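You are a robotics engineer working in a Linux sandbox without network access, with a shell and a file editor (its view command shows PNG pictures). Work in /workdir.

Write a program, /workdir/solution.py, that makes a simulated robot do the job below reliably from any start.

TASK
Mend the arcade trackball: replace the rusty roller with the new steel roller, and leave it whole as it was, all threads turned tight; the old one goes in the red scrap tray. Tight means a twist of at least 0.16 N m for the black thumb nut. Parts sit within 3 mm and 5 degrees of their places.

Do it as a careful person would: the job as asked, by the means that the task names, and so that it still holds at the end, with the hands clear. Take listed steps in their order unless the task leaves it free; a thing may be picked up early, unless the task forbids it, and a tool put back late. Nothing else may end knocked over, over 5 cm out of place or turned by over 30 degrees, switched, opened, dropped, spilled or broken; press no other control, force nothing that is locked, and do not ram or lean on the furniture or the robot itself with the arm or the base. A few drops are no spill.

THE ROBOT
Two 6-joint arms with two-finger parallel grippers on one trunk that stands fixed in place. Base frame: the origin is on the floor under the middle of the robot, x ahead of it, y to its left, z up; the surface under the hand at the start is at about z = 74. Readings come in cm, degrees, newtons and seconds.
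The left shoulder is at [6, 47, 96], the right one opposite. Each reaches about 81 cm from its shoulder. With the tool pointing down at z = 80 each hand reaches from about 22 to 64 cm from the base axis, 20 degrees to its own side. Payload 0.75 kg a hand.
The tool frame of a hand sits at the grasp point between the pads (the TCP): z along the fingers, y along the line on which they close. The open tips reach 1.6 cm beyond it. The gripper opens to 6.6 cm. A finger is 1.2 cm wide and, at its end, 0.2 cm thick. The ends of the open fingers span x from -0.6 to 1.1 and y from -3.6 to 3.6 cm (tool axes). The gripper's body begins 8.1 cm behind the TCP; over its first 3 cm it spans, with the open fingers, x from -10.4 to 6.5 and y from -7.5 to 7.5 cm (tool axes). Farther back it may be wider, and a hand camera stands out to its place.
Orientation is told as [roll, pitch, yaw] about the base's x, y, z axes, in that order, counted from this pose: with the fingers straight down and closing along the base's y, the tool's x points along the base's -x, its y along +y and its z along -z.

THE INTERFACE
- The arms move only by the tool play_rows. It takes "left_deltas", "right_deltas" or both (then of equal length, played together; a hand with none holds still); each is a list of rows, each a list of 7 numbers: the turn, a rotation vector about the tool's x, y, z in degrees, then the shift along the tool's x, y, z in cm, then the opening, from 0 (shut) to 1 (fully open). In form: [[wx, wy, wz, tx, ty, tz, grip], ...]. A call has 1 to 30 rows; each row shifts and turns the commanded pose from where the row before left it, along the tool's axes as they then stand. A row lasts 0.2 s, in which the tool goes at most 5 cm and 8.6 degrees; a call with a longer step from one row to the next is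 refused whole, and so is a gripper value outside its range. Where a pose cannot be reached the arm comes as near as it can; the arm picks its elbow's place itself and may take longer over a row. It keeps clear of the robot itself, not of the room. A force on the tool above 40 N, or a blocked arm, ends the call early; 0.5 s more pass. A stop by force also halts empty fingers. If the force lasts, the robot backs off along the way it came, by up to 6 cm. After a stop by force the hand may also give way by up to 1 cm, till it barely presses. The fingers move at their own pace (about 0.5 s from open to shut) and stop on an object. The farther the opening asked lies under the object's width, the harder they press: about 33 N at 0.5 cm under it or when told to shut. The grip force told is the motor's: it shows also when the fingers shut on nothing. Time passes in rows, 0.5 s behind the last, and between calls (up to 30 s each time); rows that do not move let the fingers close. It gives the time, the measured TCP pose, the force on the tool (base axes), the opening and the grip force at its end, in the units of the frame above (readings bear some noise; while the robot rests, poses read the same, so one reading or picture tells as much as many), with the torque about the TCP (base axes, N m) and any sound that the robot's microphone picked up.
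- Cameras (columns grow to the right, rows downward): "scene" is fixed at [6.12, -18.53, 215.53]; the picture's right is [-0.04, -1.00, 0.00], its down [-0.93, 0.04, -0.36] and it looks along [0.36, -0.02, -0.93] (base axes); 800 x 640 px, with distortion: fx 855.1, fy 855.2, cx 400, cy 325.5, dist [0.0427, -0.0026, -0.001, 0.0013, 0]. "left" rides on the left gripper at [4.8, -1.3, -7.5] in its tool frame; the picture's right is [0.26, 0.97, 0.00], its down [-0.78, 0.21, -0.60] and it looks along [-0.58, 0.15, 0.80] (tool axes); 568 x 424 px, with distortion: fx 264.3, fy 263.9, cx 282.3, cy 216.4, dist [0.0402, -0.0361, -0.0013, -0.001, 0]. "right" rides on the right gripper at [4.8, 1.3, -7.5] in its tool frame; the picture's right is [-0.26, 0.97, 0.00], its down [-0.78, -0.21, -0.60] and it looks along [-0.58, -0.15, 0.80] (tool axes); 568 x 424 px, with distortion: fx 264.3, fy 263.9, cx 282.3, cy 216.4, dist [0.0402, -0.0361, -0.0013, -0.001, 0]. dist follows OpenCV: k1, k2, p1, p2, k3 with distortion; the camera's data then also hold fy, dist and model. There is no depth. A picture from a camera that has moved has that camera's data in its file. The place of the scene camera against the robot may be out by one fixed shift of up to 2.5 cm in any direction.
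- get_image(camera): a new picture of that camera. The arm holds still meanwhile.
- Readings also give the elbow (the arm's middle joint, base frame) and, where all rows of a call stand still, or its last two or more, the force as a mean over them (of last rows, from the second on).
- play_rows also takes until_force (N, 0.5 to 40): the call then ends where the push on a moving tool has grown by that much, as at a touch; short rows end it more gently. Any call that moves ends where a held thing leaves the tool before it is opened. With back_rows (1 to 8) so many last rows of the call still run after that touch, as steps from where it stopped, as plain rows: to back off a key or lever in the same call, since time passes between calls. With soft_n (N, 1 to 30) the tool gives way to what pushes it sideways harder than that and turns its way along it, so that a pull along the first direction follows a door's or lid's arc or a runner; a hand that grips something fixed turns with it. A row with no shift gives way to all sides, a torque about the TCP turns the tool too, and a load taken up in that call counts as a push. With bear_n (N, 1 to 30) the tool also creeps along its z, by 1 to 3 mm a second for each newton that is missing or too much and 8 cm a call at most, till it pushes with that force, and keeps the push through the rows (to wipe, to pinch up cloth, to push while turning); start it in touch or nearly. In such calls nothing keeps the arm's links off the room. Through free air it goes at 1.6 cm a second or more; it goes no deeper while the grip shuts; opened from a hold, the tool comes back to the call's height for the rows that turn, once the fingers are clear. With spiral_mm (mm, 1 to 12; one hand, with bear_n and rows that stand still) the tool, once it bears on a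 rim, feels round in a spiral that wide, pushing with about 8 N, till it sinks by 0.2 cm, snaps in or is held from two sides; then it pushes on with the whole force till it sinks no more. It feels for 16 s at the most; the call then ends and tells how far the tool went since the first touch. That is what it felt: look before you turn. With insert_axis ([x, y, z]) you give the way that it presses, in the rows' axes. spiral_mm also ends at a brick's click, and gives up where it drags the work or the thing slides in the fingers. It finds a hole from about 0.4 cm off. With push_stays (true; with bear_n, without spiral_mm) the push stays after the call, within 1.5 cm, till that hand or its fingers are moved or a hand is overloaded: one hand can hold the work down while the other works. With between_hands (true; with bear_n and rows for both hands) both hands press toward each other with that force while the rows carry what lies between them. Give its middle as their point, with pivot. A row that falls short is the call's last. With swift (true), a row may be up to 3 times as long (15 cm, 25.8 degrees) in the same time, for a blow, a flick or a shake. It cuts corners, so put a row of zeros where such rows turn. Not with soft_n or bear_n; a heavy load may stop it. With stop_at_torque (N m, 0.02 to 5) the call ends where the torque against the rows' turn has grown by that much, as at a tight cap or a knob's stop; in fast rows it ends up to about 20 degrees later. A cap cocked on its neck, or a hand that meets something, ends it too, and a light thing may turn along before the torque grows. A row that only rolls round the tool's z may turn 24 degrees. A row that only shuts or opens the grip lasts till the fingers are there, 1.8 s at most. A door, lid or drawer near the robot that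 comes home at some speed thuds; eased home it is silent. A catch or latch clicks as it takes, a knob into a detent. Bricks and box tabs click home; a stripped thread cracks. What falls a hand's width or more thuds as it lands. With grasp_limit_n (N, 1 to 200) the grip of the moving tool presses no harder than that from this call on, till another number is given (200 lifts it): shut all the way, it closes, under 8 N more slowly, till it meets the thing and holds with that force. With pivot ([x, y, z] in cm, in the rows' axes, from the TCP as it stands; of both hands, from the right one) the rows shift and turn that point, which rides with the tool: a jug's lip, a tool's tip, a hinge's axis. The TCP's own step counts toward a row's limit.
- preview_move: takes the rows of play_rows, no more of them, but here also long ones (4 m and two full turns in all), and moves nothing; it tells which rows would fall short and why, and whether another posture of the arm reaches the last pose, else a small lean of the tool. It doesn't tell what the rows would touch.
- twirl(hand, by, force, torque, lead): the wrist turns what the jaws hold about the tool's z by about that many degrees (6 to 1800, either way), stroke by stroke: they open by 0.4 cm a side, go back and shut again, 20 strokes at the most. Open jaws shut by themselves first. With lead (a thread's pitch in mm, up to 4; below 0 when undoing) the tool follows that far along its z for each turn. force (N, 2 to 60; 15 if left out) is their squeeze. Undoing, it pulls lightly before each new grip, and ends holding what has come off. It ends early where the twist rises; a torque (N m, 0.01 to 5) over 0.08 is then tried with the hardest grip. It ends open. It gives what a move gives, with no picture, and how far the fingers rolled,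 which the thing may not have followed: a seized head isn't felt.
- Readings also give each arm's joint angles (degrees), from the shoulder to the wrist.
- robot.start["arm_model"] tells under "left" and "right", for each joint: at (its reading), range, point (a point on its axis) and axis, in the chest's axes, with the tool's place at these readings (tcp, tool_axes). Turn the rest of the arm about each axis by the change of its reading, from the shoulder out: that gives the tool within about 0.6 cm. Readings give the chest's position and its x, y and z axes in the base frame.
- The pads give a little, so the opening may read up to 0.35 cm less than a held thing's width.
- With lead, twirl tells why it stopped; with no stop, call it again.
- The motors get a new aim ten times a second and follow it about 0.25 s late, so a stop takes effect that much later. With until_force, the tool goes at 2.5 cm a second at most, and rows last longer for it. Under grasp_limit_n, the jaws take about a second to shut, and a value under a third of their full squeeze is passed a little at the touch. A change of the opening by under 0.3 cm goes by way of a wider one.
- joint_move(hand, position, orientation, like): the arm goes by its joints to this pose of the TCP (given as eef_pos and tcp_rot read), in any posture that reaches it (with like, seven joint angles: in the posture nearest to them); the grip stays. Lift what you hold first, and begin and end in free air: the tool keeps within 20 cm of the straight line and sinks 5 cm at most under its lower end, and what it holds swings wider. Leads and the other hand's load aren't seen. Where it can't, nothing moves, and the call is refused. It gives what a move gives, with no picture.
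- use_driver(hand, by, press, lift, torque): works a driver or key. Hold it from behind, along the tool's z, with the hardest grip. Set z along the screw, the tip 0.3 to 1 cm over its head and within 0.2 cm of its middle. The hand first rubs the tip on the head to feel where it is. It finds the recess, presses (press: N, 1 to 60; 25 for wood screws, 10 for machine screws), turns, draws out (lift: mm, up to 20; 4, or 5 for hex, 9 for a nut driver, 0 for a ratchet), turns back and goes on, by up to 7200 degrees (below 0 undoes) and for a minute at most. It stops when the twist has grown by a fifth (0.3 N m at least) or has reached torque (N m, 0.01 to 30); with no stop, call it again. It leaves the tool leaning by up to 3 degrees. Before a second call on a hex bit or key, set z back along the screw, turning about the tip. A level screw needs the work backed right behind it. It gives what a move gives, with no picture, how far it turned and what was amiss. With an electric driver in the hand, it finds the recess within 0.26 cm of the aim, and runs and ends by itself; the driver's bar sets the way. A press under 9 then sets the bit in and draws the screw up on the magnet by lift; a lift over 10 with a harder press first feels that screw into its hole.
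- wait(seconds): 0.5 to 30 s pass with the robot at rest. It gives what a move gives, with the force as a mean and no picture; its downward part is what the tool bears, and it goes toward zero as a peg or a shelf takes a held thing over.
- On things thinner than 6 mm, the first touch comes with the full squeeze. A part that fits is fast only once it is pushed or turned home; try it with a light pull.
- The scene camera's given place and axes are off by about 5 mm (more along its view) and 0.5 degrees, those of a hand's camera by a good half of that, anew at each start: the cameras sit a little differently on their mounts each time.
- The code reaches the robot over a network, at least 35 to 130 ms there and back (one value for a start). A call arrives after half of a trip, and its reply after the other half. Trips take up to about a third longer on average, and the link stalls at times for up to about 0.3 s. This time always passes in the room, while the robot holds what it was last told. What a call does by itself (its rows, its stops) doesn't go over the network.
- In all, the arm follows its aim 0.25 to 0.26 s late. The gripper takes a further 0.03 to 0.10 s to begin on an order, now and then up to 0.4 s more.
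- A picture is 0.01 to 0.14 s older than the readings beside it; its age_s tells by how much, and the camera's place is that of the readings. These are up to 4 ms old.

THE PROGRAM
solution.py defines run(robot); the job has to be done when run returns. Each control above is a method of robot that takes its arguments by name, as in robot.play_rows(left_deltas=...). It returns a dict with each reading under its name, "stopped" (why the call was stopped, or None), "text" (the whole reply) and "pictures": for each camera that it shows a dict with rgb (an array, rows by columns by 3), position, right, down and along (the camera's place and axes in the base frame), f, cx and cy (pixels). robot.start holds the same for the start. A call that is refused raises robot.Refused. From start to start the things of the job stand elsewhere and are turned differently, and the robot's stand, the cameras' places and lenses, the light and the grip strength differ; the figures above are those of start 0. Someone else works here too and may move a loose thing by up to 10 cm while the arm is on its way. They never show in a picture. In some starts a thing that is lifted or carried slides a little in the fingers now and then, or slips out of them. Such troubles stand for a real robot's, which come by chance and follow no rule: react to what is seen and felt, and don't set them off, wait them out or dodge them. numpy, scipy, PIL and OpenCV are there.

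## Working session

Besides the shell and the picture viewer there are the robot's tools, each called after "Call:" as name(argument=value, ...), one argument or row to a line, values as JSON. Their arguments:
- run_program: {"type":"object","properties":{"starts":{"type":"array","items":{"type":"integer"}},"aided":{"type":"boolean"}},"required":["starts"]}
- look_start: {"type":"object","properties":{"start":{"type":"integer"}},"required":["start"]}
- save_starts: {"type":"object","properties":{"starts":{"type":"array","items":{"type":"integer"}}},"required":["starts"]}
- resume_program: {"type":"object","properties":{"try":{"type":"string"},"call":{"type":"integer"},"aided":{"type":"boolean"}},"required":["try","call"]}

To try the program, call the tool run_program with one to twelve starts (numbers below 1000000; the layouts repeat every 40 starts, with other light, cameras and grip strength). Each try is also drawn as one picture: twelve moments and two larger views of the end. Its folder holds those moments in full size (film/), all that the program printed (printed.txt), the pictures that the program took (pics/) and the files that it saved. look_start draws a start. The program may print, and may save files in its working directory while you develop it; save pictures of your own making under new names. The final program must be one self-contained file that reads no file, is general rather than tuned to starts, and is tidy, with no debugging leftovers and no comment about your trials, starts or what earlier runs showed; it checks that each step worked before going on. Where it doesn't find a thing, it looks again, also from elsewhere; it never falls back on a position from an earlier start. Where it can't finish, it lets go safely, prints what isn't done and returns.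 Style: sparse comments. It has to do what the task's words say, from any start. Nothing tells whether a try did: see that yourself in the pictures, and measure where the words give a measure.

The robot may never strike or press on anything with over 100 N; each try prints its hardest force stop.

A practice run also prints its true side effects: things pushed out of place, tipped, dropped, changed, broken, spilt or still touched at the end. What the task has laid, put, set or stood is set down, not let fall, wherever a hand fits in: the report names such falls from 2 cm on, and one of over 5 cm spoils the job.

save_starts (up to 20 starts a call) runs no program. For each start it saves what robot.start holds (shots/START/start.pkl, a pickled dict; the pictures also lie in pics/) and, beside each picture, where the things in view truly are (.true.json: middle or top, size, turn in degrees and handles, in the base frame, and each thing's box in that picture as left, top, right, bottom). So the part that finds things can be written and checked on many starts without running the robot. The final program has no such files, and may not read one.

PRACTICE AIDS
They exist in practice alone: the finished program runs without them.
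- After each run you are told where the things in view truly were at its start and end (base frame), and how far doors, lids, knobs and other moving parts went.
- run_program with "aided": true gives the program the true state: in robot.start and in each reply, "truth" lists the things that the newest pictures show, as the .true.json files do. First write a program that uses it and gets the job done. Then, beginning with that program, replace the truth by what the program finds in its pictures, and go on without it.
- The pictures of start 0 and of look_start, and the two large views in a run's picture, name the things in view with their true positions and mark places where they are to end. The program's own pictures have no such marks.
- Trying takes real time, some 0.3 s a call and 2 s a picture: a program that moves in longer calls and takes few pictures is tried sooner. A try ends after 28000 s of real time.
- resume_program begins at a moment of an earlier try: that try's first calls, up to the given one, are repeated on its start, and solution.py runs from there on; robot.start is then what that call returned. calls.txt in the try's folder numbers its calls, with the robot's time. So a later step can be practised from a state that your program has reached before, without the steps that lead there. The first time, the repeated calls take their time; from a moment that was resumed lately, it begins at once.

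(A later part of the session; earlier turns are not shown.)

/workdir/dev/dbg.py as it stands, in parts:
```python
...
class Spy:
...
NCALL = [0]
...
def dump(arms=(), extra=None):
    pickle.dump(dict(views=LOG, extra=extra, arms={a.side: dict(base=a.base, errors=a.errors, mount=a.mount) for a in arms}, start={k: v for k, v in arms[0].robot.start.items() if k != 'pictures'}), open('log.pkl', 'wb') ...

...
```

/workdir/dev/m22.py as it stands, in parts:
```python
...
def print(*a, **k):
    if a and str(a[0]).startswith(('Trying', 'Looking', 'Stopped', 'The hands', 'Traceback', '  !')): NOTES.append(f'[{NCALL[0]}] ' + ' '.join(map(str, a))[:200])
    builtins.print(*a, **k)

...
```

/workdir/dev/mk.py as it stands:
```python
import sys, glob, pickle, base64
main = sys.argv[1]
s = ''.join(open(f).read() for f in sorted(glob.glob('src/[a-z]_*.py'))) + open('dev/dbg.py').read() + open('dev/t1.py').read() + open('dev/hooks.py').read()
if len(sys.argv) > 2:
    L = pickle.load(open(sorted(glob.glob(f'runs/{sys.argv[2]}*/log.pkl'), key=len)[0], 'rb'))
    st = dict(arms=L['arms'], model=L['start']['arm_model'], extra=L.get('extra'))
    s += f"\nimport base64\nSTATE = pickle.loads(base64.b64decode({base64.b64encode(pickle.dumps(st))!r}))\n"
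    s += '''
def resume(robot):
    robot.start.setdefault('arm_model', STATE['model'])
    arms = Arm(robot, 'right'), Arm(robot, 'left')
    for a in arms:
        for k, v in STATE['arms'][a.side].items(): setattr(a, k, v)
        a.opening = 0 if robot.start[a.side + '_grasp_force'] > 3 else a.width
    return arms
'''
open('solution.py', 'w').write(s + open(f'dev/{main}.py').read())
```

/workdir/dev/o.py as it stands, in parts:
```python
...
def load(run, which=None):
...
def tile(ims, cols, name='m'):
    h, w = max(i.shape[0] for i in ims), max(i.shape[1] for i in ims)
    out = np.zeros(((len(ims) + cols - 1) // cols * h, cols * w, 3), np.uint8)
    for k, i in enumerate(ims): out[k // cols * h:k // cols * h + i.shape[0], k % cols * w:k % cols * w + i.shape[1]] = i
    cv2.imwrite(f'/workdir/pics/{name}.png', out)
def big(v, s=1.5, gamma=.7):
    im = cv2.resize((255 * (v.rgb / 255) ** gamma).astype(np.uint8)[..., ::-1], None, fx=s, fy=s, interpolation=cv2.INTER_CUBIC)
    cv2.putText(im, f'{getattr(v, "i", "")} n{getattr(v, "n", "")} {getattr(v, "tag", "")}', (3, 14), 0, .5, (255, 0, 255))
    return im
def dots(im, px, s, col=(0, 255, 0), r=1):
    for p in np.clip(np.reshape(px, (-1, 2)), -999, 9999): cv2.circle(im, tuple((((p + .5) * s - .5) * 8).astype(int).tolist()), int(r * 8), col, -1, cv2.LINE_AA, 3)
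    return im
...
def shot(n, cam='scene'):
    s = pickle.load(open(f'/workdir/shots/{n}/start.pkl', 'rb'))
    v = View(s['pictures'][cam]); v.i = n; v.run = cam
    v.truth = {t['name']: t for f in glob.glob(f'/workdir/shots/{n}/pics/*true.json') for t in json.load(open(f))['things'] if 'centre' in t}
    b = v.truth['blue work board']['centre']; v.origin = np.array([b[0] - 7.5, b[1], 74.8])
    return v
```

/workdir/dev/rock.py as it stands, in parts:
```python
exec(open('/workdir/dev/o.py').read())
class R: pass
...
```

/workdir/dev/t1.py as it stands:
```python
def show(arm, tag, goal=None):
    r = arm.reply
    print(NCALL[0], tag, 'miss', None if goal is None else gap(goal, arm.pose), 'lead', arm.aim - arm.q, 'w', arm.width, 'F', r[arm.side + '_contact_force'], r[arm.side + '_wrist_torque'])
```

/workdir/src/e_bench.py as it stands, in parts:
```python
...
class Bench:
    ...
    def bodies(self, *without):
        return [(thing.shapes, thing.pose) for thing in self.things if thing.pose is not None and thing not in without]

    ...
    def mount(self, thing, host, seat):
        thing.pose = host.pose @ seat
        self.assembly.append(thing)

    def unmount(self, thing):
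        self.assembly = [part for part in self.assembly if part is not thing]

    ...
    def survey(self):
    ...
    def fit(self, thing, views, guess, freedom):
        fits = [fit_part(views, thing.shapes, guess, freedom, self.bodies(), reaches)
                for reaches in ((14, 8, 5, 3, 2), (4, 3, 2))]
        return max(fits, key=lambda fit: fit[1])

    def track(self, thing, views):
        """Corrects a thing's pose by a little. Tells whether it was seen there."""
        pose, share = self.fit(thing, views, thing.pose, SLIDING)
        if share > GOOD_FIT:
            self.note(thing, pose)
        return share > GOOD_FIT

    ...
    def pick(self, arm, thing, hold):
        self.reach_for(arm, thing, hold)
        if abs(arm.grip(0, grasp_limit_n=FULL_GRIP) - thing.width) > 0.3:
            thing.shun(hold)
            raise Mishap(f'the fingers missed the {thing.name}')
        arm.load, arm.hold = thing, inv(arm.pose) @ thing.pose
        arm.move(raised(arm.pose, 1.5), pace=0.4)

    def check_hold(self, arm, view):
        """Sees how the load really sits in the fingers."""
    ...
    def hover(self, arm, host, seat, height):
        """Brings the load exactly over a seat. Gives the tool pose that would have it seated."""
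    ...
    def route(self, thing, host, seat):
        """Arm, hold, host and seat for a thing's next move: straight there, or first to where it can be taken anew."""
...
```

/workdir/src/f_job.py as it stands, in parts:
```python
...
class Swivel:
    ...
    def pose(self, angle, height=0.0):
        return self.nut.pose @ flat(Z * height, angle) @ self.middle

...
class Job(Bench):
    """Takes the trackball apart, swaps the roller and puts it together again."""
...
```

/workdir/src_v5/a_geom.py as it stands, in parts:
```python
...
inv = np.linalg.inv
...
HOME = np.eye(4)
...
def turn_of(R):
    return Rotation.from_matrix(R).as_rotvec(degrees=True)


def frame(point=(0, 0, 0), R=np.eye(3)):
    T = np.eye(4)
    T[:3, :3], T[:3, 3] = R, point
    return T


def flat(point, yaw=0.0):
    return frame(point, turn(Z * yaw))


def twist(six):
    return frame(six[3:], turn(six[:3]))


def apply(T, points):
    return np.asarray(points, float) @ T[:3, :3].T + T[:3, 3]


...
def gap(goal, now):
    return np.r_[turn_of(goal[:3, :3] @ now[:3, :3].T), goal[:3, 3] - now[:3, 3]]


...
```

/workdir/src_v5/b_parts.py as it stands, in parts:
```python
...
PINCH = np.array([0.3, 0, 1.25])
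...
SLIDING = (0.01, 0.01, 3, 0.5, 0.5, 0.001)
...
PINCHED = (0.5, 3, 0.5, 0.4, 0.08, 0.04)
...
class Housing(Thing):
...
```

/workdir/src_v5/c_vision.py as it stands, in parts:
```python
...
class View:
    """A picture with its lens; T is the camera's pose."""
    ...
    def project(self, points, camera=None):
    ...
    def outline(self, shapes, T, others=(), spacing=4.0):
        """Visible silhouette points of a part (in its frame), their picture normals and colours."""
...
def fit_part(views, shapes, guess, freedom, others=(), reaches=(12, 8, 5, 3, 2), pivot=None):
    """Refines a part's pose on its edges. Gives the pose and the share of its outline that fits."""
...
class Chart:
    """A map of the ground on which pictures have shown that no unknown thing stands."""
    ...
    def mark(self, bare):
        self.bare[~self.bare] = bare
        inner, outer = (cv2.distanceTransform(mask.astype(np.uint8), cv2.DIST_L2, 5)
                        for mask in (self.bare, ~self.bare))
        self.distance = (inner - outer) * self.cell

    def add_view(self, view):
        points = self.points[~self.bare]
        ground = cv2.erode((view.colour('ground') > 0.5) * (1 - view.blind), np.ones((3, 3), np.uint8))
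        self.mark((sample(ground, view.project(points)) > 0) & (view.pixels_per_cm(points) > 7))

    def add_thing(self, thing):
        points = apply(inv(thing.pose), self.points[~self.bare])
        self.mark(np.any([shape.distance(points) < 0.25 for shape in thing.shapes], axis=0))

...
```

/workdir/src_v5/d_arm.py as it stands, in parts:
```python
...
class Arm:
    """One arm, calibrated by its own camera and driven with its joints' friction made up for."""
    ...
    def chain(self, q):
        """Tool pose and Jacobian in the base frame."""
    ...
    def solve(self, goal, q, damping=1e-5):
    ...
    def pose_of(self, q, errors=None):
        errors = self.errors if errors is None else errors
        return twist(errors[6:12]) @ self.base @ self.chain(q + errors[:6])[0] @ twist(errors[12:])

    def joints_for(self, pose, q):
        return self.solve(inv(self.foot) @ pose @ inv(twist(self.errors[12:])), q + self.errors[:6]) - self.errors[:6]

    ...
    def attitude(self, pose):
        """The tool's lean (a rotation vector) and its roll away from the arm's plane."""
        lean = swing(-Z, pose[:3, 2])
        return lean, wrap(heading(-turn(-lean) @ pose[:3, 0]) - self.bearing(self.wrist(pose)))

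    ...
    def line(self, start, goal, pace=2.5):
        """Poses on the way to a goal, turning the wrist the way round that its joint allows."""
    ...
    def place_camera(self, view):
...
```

```bash
cd /workdir && cat > dev/replay.py <<'EOF'
"""rebuilds an unaided try's calibration from its pictures"""
exec(open('/workdir/dev/o.py').read())
import os, types
def picture(f): return dict(json.load(open(f[:-3] + 'json')), rgb=cv2.imread(f)[..., ::-1].copy())
def replay(run, shot_no):
    global J, FILES
    start = pickle.load(open(f'/workdir/shots/{shot_no}/start.pkl', 'rb'))
    FILES = sorted((f for f in glob.glob(f'/workdir/runs/{run}/pics/*.png') if not os.path.basename(f).startswith('000')), key=lambda f: int(os.path.basename(f).split('_')[0]))
    queue = list(FILES)
    def nxt(cam):
        f = next(f for f in queue if f.endswith(cam + '.png')); queue.remove(f); return f
    robot = types.SimpleNamespace(start=start, get_image=lambda camera: dict(pictures={camera: picture(nxt(camera))}))
    J = Job(robot)
    for a in J.arms:
        a.nominal = inv(a.chain(a.q)[0]) @ View(start['pictures'][a.side]).T
        a.q0 = a.q
    def drive(self, path, *a, **k):
        if path: self.q = self.goal = self.aim = path[-1]
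        self.support = 0
    Arm.drive = drive
    def look(self):
        v = view_of(nxt(self.side), self.width, self.q); self.q = self.goal = v.q; return v
    Arm.look = look
    J.survey()
    return J
def view_of(f, width=6.61, seed=None):
    if isinstance(f, int): f = next(g for g in FILES if int(os.path.basename(g).split('_')[0]) == f)
    arm = J.right if 'right' in f else J.left
    v = View(picture(f)); goal = v.T @ inv(arm.nominal)
    if seed is None:
        seed = arm.q0
        for p in arm.line(arm.pose_of(seed), arm.base @ goal): seed = arm.joints_for(p, seed)
    v.q = arm.solve(goal, arm.solve(goal, seed)); v.width = width; v.i = os.path.basename(f)
    return arm.place_camera(v)
EOF
cat > dev/r1.py <<'EOF'
exec(open('/workdir/dev/replay.py').read())
J = replay('058_start363', 363)
print(J.new.pose, J.right.errors)
for t in (J.cover, J.ball, J.nut): J.unmount(t); t.pose = None
J.mount(J.sound, J.housing, Housing.roller_seats[1])
print(J.track(J.housing, [view_of(n) for n in (737, 740, 743)]), gap(J.housing.pose, HOME))
ims = []
def draw(v, *things):
    im = big(v, 1.5, .6)
    for th, T, col in things: dots(im, v.project(apply(T, v.outline(th.shapes, T, J.bodies())[0])), 1.5, col, 1.2)
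    ims.append(im)
for n, w in ((746, 6.61), (758, 2.2)):
    v = view_of(n, w); print(n, J.fit(J.new, [v], J.new.pose, SLIDING)[1], J.track(J.new, [v]), J.new.pose[:3, 3], J.new.pose[:3, 0]); draw(v, (J.new, J.new.pose, (0, 255, 0)))
arm = J.right
tool = arm.pose_of(v.q) @ frame(Z * 1.8)
arm.load, arm.hold = J.new, inv(tool) @ J.new.pose
print('hold', arm.hold, 'att', arm.attitude(tool))
for n in (775, 786, 789):
    v = view_of(n, 1.3); arm.q = v.q; J.new.pose = arm.pose @ arm.hold; before = J.new.pose
    pivot = arm.pose @ frame(PINCH)
    for angle, slide in itertools.product((0, -15, 15, -35, 35), (0, 0.5)):
        guess = pivot @ twist([0, angle, 0, 0, 0, slide]) @ inv(pivot) @ arm.pose @ arm.hold
        T, s = fit_part([v], J.new.shapes, guess, PINCHED, J.bodies(), pivot=pivot)
        d = inv(pivot) @ T @ inv(before) @ pivot
        print('   ', angle, slide, '%.2f' % s, turn_of(d[:3, :3]), d[:3, 3])
    J.check_hold(arm, v)
    print(n, 'roller', J.new.pose[:3, 3], J.new.pose[:3, 0], 'att', arm.attitude(arm.pose), 'housing', len(v.outline(J.housing.shapes, J.housing.pose, J.bodies())[0]), (lambda r: (gap(r[0], HOME), r[1]))(J.fit(J.housing, [v], J.housing.pose, SLIDING)))
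    draw(v, (J.new, before, (0, 0, 255)), (J.new, J.new.pose, (0, 255, 0)), (J.housing, J.housing.pose, (0, 255, 255)))
tile(ims[1:], 2)
EOF
time python3 dev/r1.py
```

```text
[[ -0.22  -0.98   0.02  -9.93]
 [  0.97  -0.22  -0.1  -19.44]
 [  0.1   -0.01   0.99   0.03]
 [  0.     0.     0.     1.  ]] [-0.36 -0.06 -0.25  4.03 -1.08 -0.27  0.22  0.07 -0.95 -1.21 -2.91  0.32 -0.13 -0.17 -0.   -0.06  0.06  0.11]
True [-0.    0.   -0.    0.13  0.01 -0.  ]
746 0.5853658536585366 True [ -9.87 -19.45   0.03] [-0.24  0.96  0.1 ]
758 0.6568627450980392 True [ -9.88 -19.5    0.03] [-0.22  0.97  0.1 ]
hold [[ 0.99  0.02 -0.12  0.15]
 [ 0.02 -1.   -0.01 -0.3 ]
 [-0.12  0.01 -0.99  1.16]
 [ 0.    0.    0.    1.  ]] att (array([-0.79, -0.06,  0.  ]), np.float64(-113.70169136806501))
    0 0 0.38 [0.03 3.99 0.22] [-0.07  0.02  0.  ]
    0 0.5 0.39 [0.05 3.31 0.25] [-0.24 -0.02  0.5 ]
    -15 0 0.44 [  0.01 -14.62  -0.23] [-0.24  0.02 -0.01]
    -15 0.5 0.49 [  0.01 -14.01  -0.27] [-0.1  -0.03  0.5 ]
    15 0 0.33 [ 0.07 12.93  0.24] [-0.11  0.01  0.  ]
    15 0.5 0.35 [-0.01 14.12 -0.05] [-0.17  0.01  0.5 ]
    -35 0 0.36 [  0.03 -32.83  -0.22] [ 0.03 -0.01  0.  ]
    -35 0.5 0.39 [  0.06 -34.67  -0.24] [0.02 0.   0.49]
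    35 0 0.26 [ 0.   33.99  0.01] [ 0.13 -0.06  0.01]
    35 0.5 0.23 [ 0.13 35.4   0.21] [ 0.08 -0.12  0.49]
775 roller [-0.65 -2.35  3.06] [-0.02 -1.    0.09] att (array([ 1.51,  1.15, -0.  ]), np.float64(44.36700157795542)) housing 135 (array([-0.  , -0.  ,  0.04,  0.13,  0.05, -0.  ]), np.float64(0.631578947368421))
    0 0 0.34 [0.03 3.89 0.22] [-0.19  0.    0.01]
    0 0.5 0.29 [-0.02 -0.04 -0.1 ] [0.2 0.  0.5]
    -15 0 0.28 [  0.   -16.45   0.05] [ 0.17  0.02 -0.  ]
    -15 0.5 0.33 [  0.01 -13.48  -0.09] [ 0.13 -0.06  0.5 ]
    15 0 0.27 [-0.05 16.91 -0.14] [-0.09  0.03  0.01]
    15 0.5 0.38 [-0.06 11.71 -0.26] [-0.11  0.05  0.5 ]
    -35 0 0.23 [  0.01 -34.99  -0.09] [ 0.06 -0.   -0.  ]
    -35 0.5 0.30 [  0.02 -34.69  -0.06] [ 0.25 -0.01  0.49]
    35 0 0.21 [-0.18 35.56 -0.38] [ 0.06 -0.07 -0.  ]
    35 0.5 0.20 [-0.1  35.73 -0.28] [-0.09 -0.11  0.5 ]
786 roller [-2.19 -0.96  3.65] [-0.02 -0.98 -0.22] att (array([19.39,  3.48, -0.  ]), np.float64(48.06437926521329)) housing 106 (array([-0.  ,  0.  , -5.53, -0.04,  0.53, -0.  ]), np.float64(0.25))
    0 0 0.32 [ 0.03 -3.34  0.32] [ 0.02 -0.03  0.01]
    0 0.5 0.29 [ 0.03 -2.49  0.26] [-0.07 -0.02  0.51]
    -15 0 0.24 [ -0.01 -15.11   0.18] [-0.25 -0.04  0.01]
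    -15 0.5 0.24 [  0.01 -13.79   0.03] [-0.05 -0.05  0.5 ]
    15 0 0.28 [-0.05 13.74 -0.17] [-0.09 -0.1  -0.01]
    15 0.5 0.24 [ 0.12 12.13  0.32] [-0.04 -0.14  0.5 ]
    -35 0 0.26 [  0.03 -34.07  -0.08] [ 0.02  0.02 -0.01]
    -35 0.5 0.28 [ -0.01 -35.31   0.02] [-0.02 -0.04  0.51]
    35 0 0.20 [-0.   35.69  0.  ] [ 0.05 -0.14 -0.01]
    35 0.5 0.15 [-0.05 34.05 -0.15] [-0.09 -0.12  0.5 ]
789 roller [ -6.05 -12.54   4.25] [ 0.06 -0.99 -0.11] att (array([13.21,  3.17, -0.  ]), np.float64(58.03164667809429)) housing 31 (array([-0.  ,  0.  , -0.  ,  0.13,  0.01, -0.  ]), np.float64(0.0))
real	0m16.157s
user	0m25.326s
sys	0m0.176s
```

View /workdir/pics/m.png

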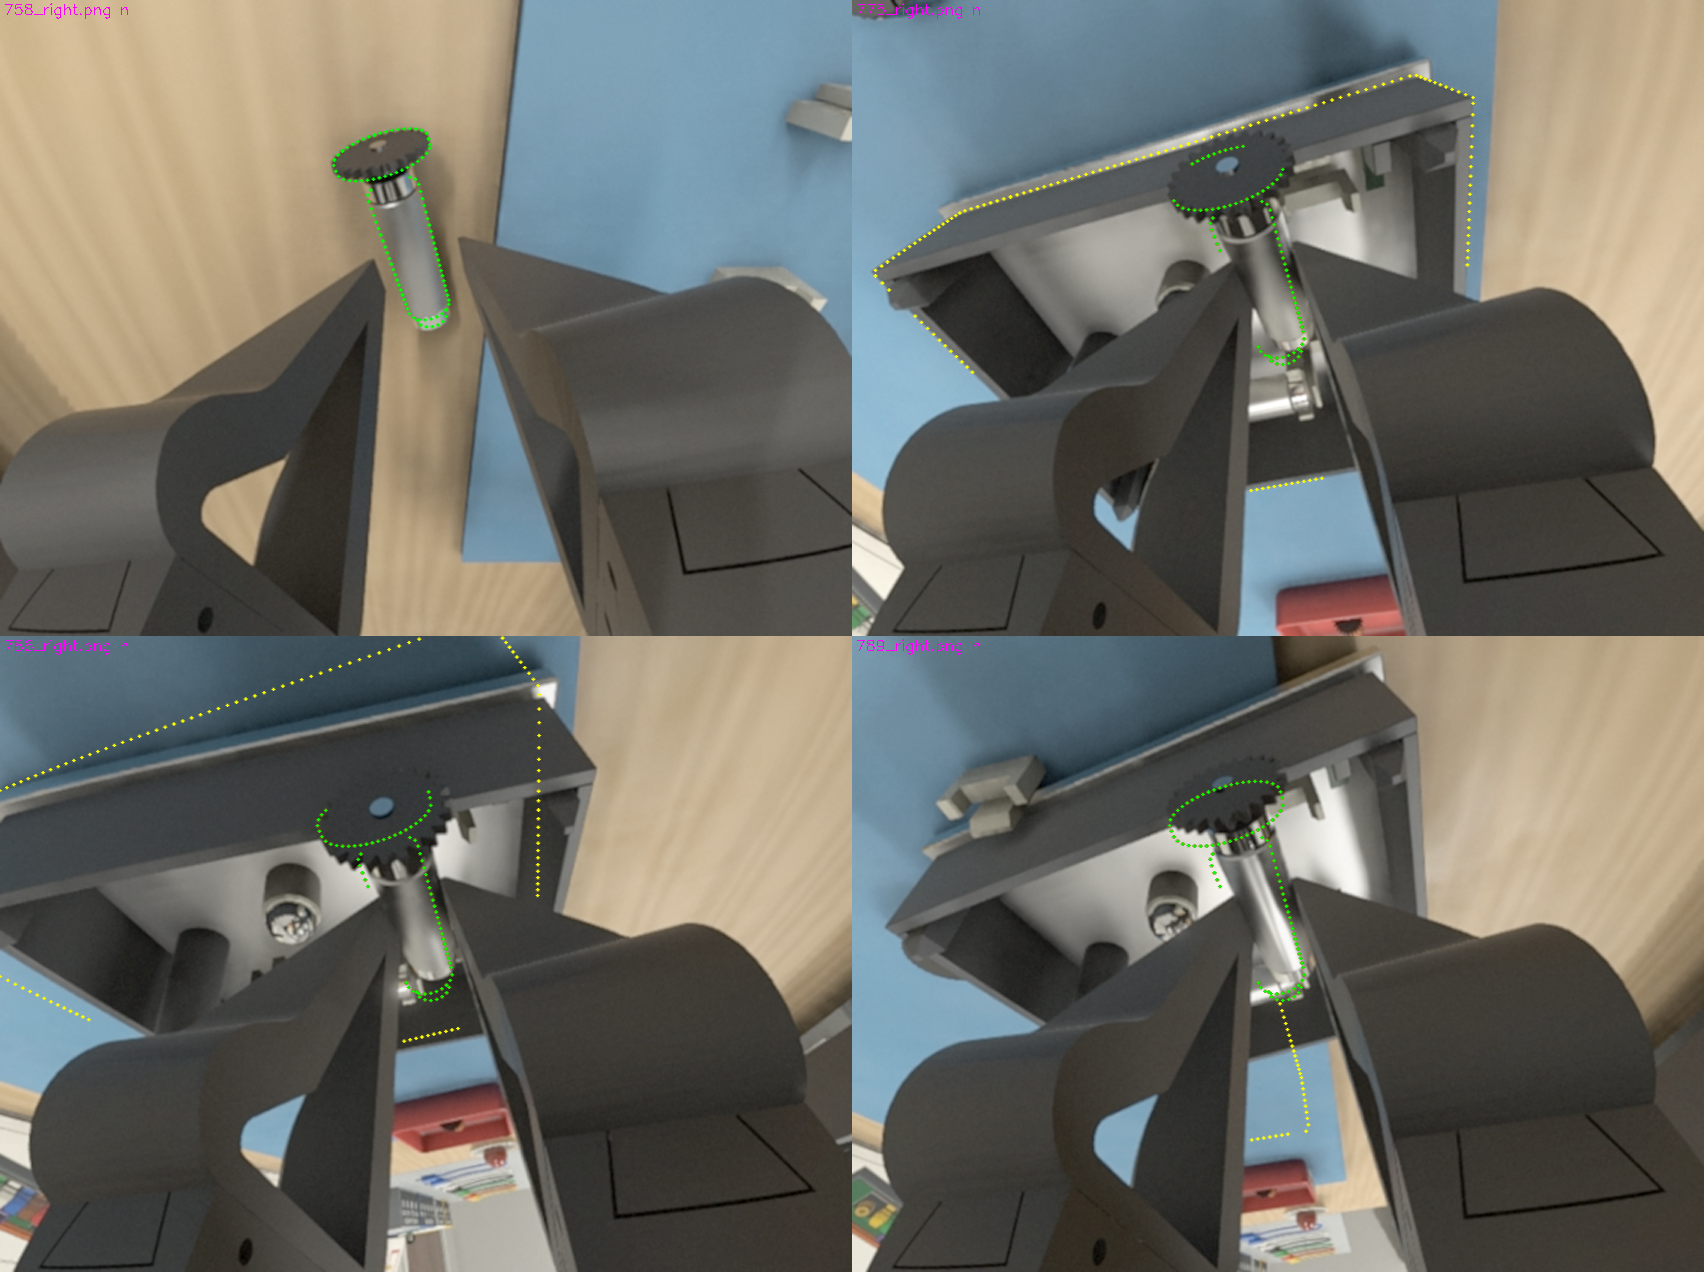

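```bash
cd /workdir && sed -n 672,700p runs/058_start363/calls.txt | tr '\n' ';'; cat > dev/r2.py <<'EOF'
exec(open('/workdir/dev/replay.py').read())
import base64, zlib
J = replay('058_start363', 363)
for t in (J.cover, J.ball, J.nut): J.unmount(t)
O = np.array([46, -4, 74.8])
J.cover.pose = flat((9.05, -30, 2.7)); J.ball.pose = flat((9.1, -18.5, 3.1)); J.nut.pose = flat((5.1, -11.1, .7)); J.old.pose = flat((1.5, 31, 1.3), -90)
J.mount(J.sound, J.housing, Housing.roller_seats[1])
vs = [view_of(n) for n in (737, 740, 743)]
J.track(J.housing, vs)
for v in vs + [view_of(n) for n in (725, 728, 731, 734)]: J.chart.add_view(v)
for t in J.things: J.chart.add_thing(t)
st = dict(arms={a.side: dict(base=a.base, errors=a.errors, mount=a.mount) for a in J.arms}, model=J.robot.start['arm_model'], poses=[t.pose for t in [J.board] + J.things], bare=J.chart.bare, scene=J.scene_camera)
open('/workdir/dev/st363.py', 'w').write(f'''
import base64, zlib
STATE = pickle.loads(zlib.decompress(base64.b64decode({base64.b64encode(zlib.compress(pickle.dumps(st)))!r})))
def restore(robot):
    robot.start.setdefault('arm_model', STATE['model'])
    J = Job(robot)
    for a in J.arms:
        for k, v in STATE['arms'][a.side].items(): setattr(a, k, v)
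    for t, p in zip([J.board] + J.things, STATE['poses']): t.pose = p
    J.assembly.append(J.sound); J.empty_seat = Housing.roller_seats[0]; J.scene_camera = STATE['scene']
    J.chart = Chart(J.ground); J.chart.mark(STATE['bare'].ravel()); J.working = J.right
    return J
''')
EOF
python3 dev/r2.py && cat > dev/m27_.py <<'EOF'
import traceback
_drive = Arm.drive
def drive(self, path, *a, **k):
    try: _drive(self, path, *a, **k)
    finally:
        r = self.reply
        print(NCALL[0], len(path), 'tip', apply(self.pose, PINCH), 'miss', apply(self.pose, PINCH) - apply(self.pose_of(path[-1]), PINCH) if path else '', 'lead', self.aim - self.q, 'play', self.play[:3], 'w', self.width, 'F', r[self.side + '_contact_force'])
Arm.drive = drive
def run(robot):
    J = restore(Spy(robot))
    try:
        arm, hold, *target = J.route(J.new, J.housing, J.empty_seat)
        print('hold', hold[:3, 3], hold[:3, 0])
        J.pick(arm, J.new, hold)
        print('hold', arm.hold[:3, 3], arm.hold[:3, 0])
        J.hover(arm, *target, 1.4)
    except Exception: print(traceback.format_exc()[-900:])
    dump(J.arms)
EOF
cat dev/st363.py dev/m27_.py > dev/m27.py && python3 dev/mk.py m27
```

```text
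672 1085.5 s get_image;673 1088.4 s play_rows;674 1089.4 s play_rows;675 1089.5 s get_image;676 1093.6 s play_rows;677 1094.6 s play_rows;678 1094.7 s get_image;679 1098.1 s play_rows;680 1099.1 s play_rows;681 1099.2 s get_image;682 1102.7 s play_rows;683 1103.7 s play_rows;684 1103.8 s get_image;685 1109.5 s play_rows;686 1110.5 s play_rows;687 1110.6 s get_image;688 1112.1 s play_rows;689 1114.5 s play_rows;690 1115.7 s play_rows;691 1116.9 s play_rows;692 1118.2 s play_rows;693 1119.4 s play_rows;694 1120.6 s play_rows;695 1121.8 s play_rows;696 1123.0 s play_rows;697 1124.2 s play_rows;698 1125.3 s play_rows;699 1125.4 s get_image;700 1126.7 s play_rows;
```

Call:
resume_program(
  try="058_start363",
  call=684,
  aided=true,
)

```text
start 363: the program ran to its end; ended at 1146 s after 29 calls; force stops 0; side effects: tb roller new is still touched; picture: runs/060_start363/film.png
truly, at the start (base frame, cm): new steel roller middle [36.0, -23.1, 74.9], turned 103.0 degrees; large yellow ball middle [46.0, -4.0, 79.6], turned -90.0 degrees; cream trackball cover middle [46.8, -4.0, 80.7], turned -90.0 degrees; black thumb nut middle [51.6, -4.0, 82.0], turned -90.0 degrees; red scrap tray top [47.5, 27.0, 75.2], turned -90.0 degrees; arcade trackball housing middle [46.9, -4.0, 78.3], turned -90.0 degrees; blue work board middle [53.5, -4.0, 75.4], turned -90.0 degrees; red scrap tray middle [47.5, 27.0, 76.0], turned -90.0 degrees
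truly, at the end (base frame, cm): new steel roller middle [43.6, -5.9, 78.5], turned -90.0 degrees; steel roller middle [47.9, -1.5, 77.1], turned 0.0 degrees; large yellow ball middle [55.0, -22.5, 77.9], turned -110.0 degrees; cream trackball cover middle [55.9, -34.0, 76.9], turned -91.0 degrees; black thumb nut middle [51.0, -14.9, 75.5], turned 101.0 degrees; rusty roller middle [47.6, 26.8, 76.1], turned -90.0 degrees; red scrap tray top [47.5, 27.0, 75.2], turned -90.0 degrees; arcade trackball housing middle [47.0, -4.0, 78.3], turned -90.0 degrees; blue work board middle [53.5, -4.0, 75.4], turned -90.0 degrees; red scrap tray middle [47.5, 27.0, 76.0], turned -90.0 degrees; red trackball ball middle [45.6, 48.8, 76.4], turned 21.0 degrees; small white dish middle [45.6, 48.8, 75.0], turned 21.0 degrees; keypad leaflet middle [83.9, 1.0, 87.3], turned -90.0 degrees
] w 1.27 F [1.7, 1.5, -4.4]
12   picked new roller w1.27 F[1.7, 1.5, -4.4] tz0.04 lean 2 roll -113
hold [ 0.34 -0.07  1.04] [ 1.    0.   -0.09]
14 31 tip [-2.4  -2.04  5.41] miss [ 0.04 -0.62 -0.08] lead [ 0.07  2.41 -0.29  0.07  0.33 -0.33] play [-0.08  1.15  0.22] w 1.27 F [-1.4, -2.4, 1.8]
15 0 tip [-2.41 -2.05  5.39] miss  lead [ 0.05  2.37 -0.26  0.12  0.3  -0.35] play [-0.08  1.15  0.22] w 1.27 F [-1.8, -2.5, 0.8]
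16     hold new roller 0.48 [ 0.02 -0.29  0.15  0.01  0.04 -0.  ] err[ 0.02 -0.01 -0.1 ] y0 t1/6
16     track housing 0.90 0.89 err[-0.05 -0.01 -0.  ] y-0 t0/0
17 4 tip [-2.29 -1.34  3.66] miss [0.15 0.1  0.18] lead [ 0.21  2.58 -0.72  0.23  0.64 -0.6 ] play [ 0.08  1.15 -0.22] w 1.27 F [-0.4, -0.1, 1.9]
18 2 tip [-2.58 -1.42  3.24] miss [-0.19 -0.01 -0.3 ] lead [-0.01  2.21 -0.16  0.02  0.39 -0.72] play [-0.08  1.15  0.22] w 1.27 F [1.4, 1.7, 2.0]
19 2 tip [-2.54 -1.47  3.21] miss [-0.05 -0.04 -0.2 ] lead [ 0.18  2.17 -0.92 -0.09  0.72 -0.59] play [ 0.08  1.15 -0.22] w 1.27 F [-2.7, -3.1, 0.3]
20 2 tip [-2.43 -1.52  3.25] miss [ 0.03 -0.07 -0.16] lead [ 0.2   2.14 -1.2   0.06  1.07 -0.3 ] play [ 0.08  1.15 -0.22] w 1.27 F [-2.0, -4.1, -0.1]
21 2 tip [-2.34 -1.38  3.71] miss [0.1  0.08 0.29] lead [ 0.2   2.12 -0.56  0.08  0.49 -0.45] play [ 0.08  1.15 -0.22] w 1.27 F [-5.6, -6.2, 0.0]
22 2 tip [-2.47 -1.36  3.6 ] miss [-0.07  0.06  0.04] lead [ 0.1   2.1   0.01  0.14  0.32 -0.83] play [0.08 1.15 0.22] w 1.27 F [1.0, 1.3, 0.2]
23 2 tip [-2.57 -1.55  3.32] miss [-0.12 -0.13 -0.2 ] lead [-0.02  2.08 -0.36  0.01  0.4  -0.31] play [-0.08  1.15  0.22] w 1.27 F [-0.6, -0.8, 0.9]
24 2 tip [-2.4  -1.39  3.36] miss [ 0.07  0.08 -0.08] lead [ 0.15  2.04 -0.89 -0.03  0.86 -0.35] play [ 0.08  1.15 -0.22] w 1.27 F [-1.5, -2.2, 0.5]
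25 2 tip [-2.32 -1.27  3.72] miss [0.1  0.15 0.27] lead [ 0.18  2.02 -0.3  -0.19  0.48 -0.31] play [ 0.08  1.15 -0.22] w 1.27 F [-5.4, -6.0, -0.3]
26 0 tip [-2.31 -1.25  3.73] miss  lead [ 0.17  2.   -0.25 -0.2   0.48 -0.31] play [ 0.08  1.15 -0.22] w 1.27 F [-4.9, -6.0, -0.6]
27     hold new roller 0.66 [ 0.01 -0.18  0.17 -0.   -0.01 -0.01] err[ 0.03 -0.02 -0.04] y-0 t-0/6
27     track housing 0.90 0.90 err[-0.08 -0.   -0.  ] y-0 t0/0
28 1 tip [-2.51 -1.53  3.32] miss [-0.04 -0.1  -0.16] lead [ 0.17 -0.52  0.31 -0.05  0.19 -0.2 ] play [ 0.08 -1.15  0.22] w 1.27 F [6.4, 6.9, -3.7]
29 2 tip [-2.45 -1.47  3.44] miss [ 0.03 -0.01  0.01] lead [ 0.21 -0.48 -0.21 -0.07  0.31 -0.35] play [ 0.08 -1.15 -0.22] w 1.27 F [2.5, 2.5, -3.4]
```

```bash
cd /workdir && cp final_v2.py solution.py; head -30 runs/060_start363/printed.txt; cat runs/060_start363/calls.txt | tail -32 | tr '\n' ';'; python3 - <<'EOF'
import json
for n in (743,746,758): print(json.load(open(f'/workdir/runs/058_start363/pics/{n}_right.json'))['position'])
import glob
for f in sorted(glob.glob('/workdir/runs/060_start363/pics/*right.json')): print(f, json.load(open(f))['position'])
EOF
```

```text
0   choose new roller right ['7', '7'] ['6', '1']
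hold [0.3  0.   1.05] [ 1.   -0.   -0.09]
1 12 tip [ -9.55 -19.06   5.58] miss [0.15 0.41 0.76] lead [-0.19  0.31 -0.09 -0.63  0.6   0.41] play [ 0.08 -0.95  0.22] w 6.57 F [3.8, 3.4, -0.9]
2 0 tip [ -9.54 -19.06   5.59] miss  lead [-0.18  0.32 -0.08 -0.62  0.6   0.32] play [ 0.08 -0.95  0.22] w 6.57 F [3.2, 2.2, -2.6]
3     track new roller 0.81 0.82 err[ 0.09 -0.11 -0.05] y-0 t6/5
4 0 tip [ -9.54 -19.07   5.61] miss  lead [-0.17  0.37 -0.1  -0.62  0.59  0.13] play [ 0.08 -0.95  0.22] w 2.19 F [1.0, 1.1, -2.0]
5 5 tip [ -9.77 -19.48   1.6 ] miss [ 0.    0.02 -0.02] lead [-0.15  2.24 -0.21 -1.24  0.85  0.42] play [-0.08  0.95  0.22] w 2.19 F [-1.2, -1.1, 1.6]
6 0 tip [ -9.79 -19.5    1.55] miss  lead [-0.16  2.15 -0.19 -1.23  0.82  0.43] play [-0.08  0.95  0.22] w 2.19 F [-1.6, -1.0, 1.2]
7     track new roller 0.74 0.70 err[ 0.13 -0.13 -0.05] y0 t6/5
8 0 tip [ -9.79 -19.49   1.56] miss  lead [-0.17  2.16 -0.17 -1.23  0.8   0.42] play [-0.08  0.95  0.22] w 2.19 F [-0.8, -1.1, 0.7]
9 5 tip [ -9.91 -19.66  -0.16] miss [-0.1  -0.14  0.01] lead [ 0.12  2.22 -0.31 -1.27  0.29  0.65] play [ 0.08  0.95 -0.16] w 2.19 F [-3.3, -2.1, 1.7]
10 2 tip [ -9.76 -19.56  -0.17] miss [ 0.09  0.   -0.  ] lead [ 0.05  2.21 -0.12 -0.89  0.46  0.3 ] play [ 0.08  0.95 -0.03] w 2.19 F [-0.4, -0.7, 1.6]
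11 0 tip [ -9.74 -19.54  -0.19] miss  lead [ 0.04  2.19 -0.12 -0.87  0.57  0.28] play [ 0.08  0.95 -0.03] w 1.27 F [-0.6, -0.5, 1.3]
12 4 tip [ -9.66 -19.44   1.19] miss [ 0.08  0.1  -0.12] lead [ 0.04  0.15 -0.33 -1.01  0.99  0.55] play [ 0.08 -0.95 -0.22] w 1.27 F [1.7, 1.5, -4.4]
12   picked new roller w1.27 F[1.7, 1.5, -4.4] tz0.04 lean 2 roll -113
hold [ 0.34 -0.07  1.04] [ 1.    0.   -0.09]
14 31 tip [-2.4  -2.04  5.41] miss [ 0.04 -0.62 -0.08] lead [ 0.07  2.41 -0.29  0.07  0.33 -0.33] play [-0.08  1.15  0.22] w 1.27 F [-1.4, -2.4, 1.8]
15 0 tip [-2.41 -2.05  5.39] miss  lead [ 0.05  2.37 -0.26  0.12  0.3  -0.35] play [-0.08  1.15  0.22] w 1.27 F [-1.8, -2.5, 0.8]
16     hold new roller 0.48 [ 0.02 -0.29  0.15  0.01  0.04 -0.  ] err[ 0.02 -0.01 -0.1 ] y0 t1/6
16     track housing 0.90 0.89 err[-0.05 -0.01 -0.  ] y-0 t0/0
17 4 tip [-2.29 -1.34  3.66] miss [0.15 0.1  0.18] lead [ 0.21  2.58 -0.72  0.23  0.64 -0.6 ] play [ 0.08  1.15 -0.22] w 1.27 F [-0.4, -0.1, 1.9]
18 2 tip [-2.58 -1.42  3.24] miss [-0.19 -0.01 -0.3 ] lead [-0.01  2.21 -0.16  0.02  0.39 -0.72] play [-0.08  1.15  0.22] w 1.27 F [1.4, 1.7, 2.0]
19 2 tip [-2.54 -1.47  3.21] miss [-0.05 -0.04 -0.2 ] lead [ 0.18  2.17 -0.92 -0.09  0.72 -0.59] play [ 0.08  1.15 -0.22] w 1.27 F [-2.7, -3.1, 0.3]
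20 2 tip [-2.43 -1.52  3.25] miss [ 0.03 -0.07 -0.16] lead [ 0.2   2.14 -1.2   0.06  1.07 -0.3 ] play [ 0.08  1.15 -0.22] w 1.27 F [-2.0, -4.1, -0.1]
21 2 tip [-2.34 -1.38  3.71] miss [0.1  0.08 0.29] lead [ 0.2   2.12 -0.56  0.08  0.49 -0.45] play [ 0.08  1.15 -0.22] w 1.27 F [-5.6, -6.2, 0.0]
22 2 tip [-2.47 -1.36  3.6 ] miss [-0.07  0.06  0.04] lead [ 0.1   2.1   0.01  0.14  0.32 -0.83] play [0.08 1.15 0.22] w 1.27 F [1.0, 1.3, 0.2]
23 2 tip [-2.57 -1.55  3.32] miss [-0.12 -0.13 -0.2 ] lead [-0.02  2.08 -0.36  0.01  0.4  -0.31] play [-0.08  1.15  0.22] w 1.27 F [-0.6, -0.8, 0.9]
24 2 tip [-2.4  -1.39  3.36] miss [ 0.07  0.08 -0.08] lead [ 0.15  2.04 -0.89 -0.03  0.86 -0.35] play [ 0.08  1.15 -0.22] w 1.27 F [-1.5, -2.2, 0.5]
25 2 tip [-2.32 -1.27  3.72] miss [0.1  0.15 0.27] lead [ 0.18  2.02 -0.3  -0.19  0.48 -0.31] play [ 0.08  1.15 -0.22] w 1.27 F [-5.4, -6.0, -0.3]
26 0 tip [-2.31 -1.25  3.73] miss  lead [ 0.17  2.   -0.25 -0.2   0.48 -0.31] play [ 0.08  1.15 -0.22] w 1.27 F [-4.9, -6.0, -0.6]
682 1102.7 s play_rows;683 1103.7 s play_rows;684 1103.8 s get_image;685 1109.4 s play_rows;686 1110.4 s play_rows;687 1110.5 s get_image;688 1111.9 s play_rows;689 1113.7 s play_rows;690 1114.7 s play_rows;691 1114.8 s get_image;692 1116.1 s play_rows;693 1117.9 s play_rows;694 1119.1 s play_rows;695 1120.5 s play_rows;696 1122.2 s play_rows;697 1128.9 s play_rows;698 1130.0 s play_rows;699 1131.0 s play_rows;700 1131.0 s get_image;701 1132.9 s play_rows;702 1134.1 s play_rows;703 1135.3 s play_rows;704 1136.5 s play_rows;705 1137.8 s play_rows;706 1139.0 s play_rows;707 1140.2 s play_rows;708 1141.5 s play_rows;709 1142.7 s play_rows;710 1143.7 s play_rows;711 1143.8 s get_image;712 1145.0 s play_rows;713 1146.2 s play_rows;[40.62, -0.4, 92.38]
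[33.53, -19.95, 89.9]
[36.25, -18.07, 84.51]
/workdir/runs/060_start363/pics/744_right.json [40.61, -0.41, 92.36]
/workdir/runs/060_start363/pics/747_right.json [36.64, -18.24, 88.53]
/workdir/runs/060_start363/pics/751_right.json [36.57, -18.5, 84.44]
/workdir/runs/060_start363/pics/761_right.json [42.49, -10.75, 88.35]
/workdir/runs/060_start363/pics/772_right.json [42.65, -10.12, 86.58]
```

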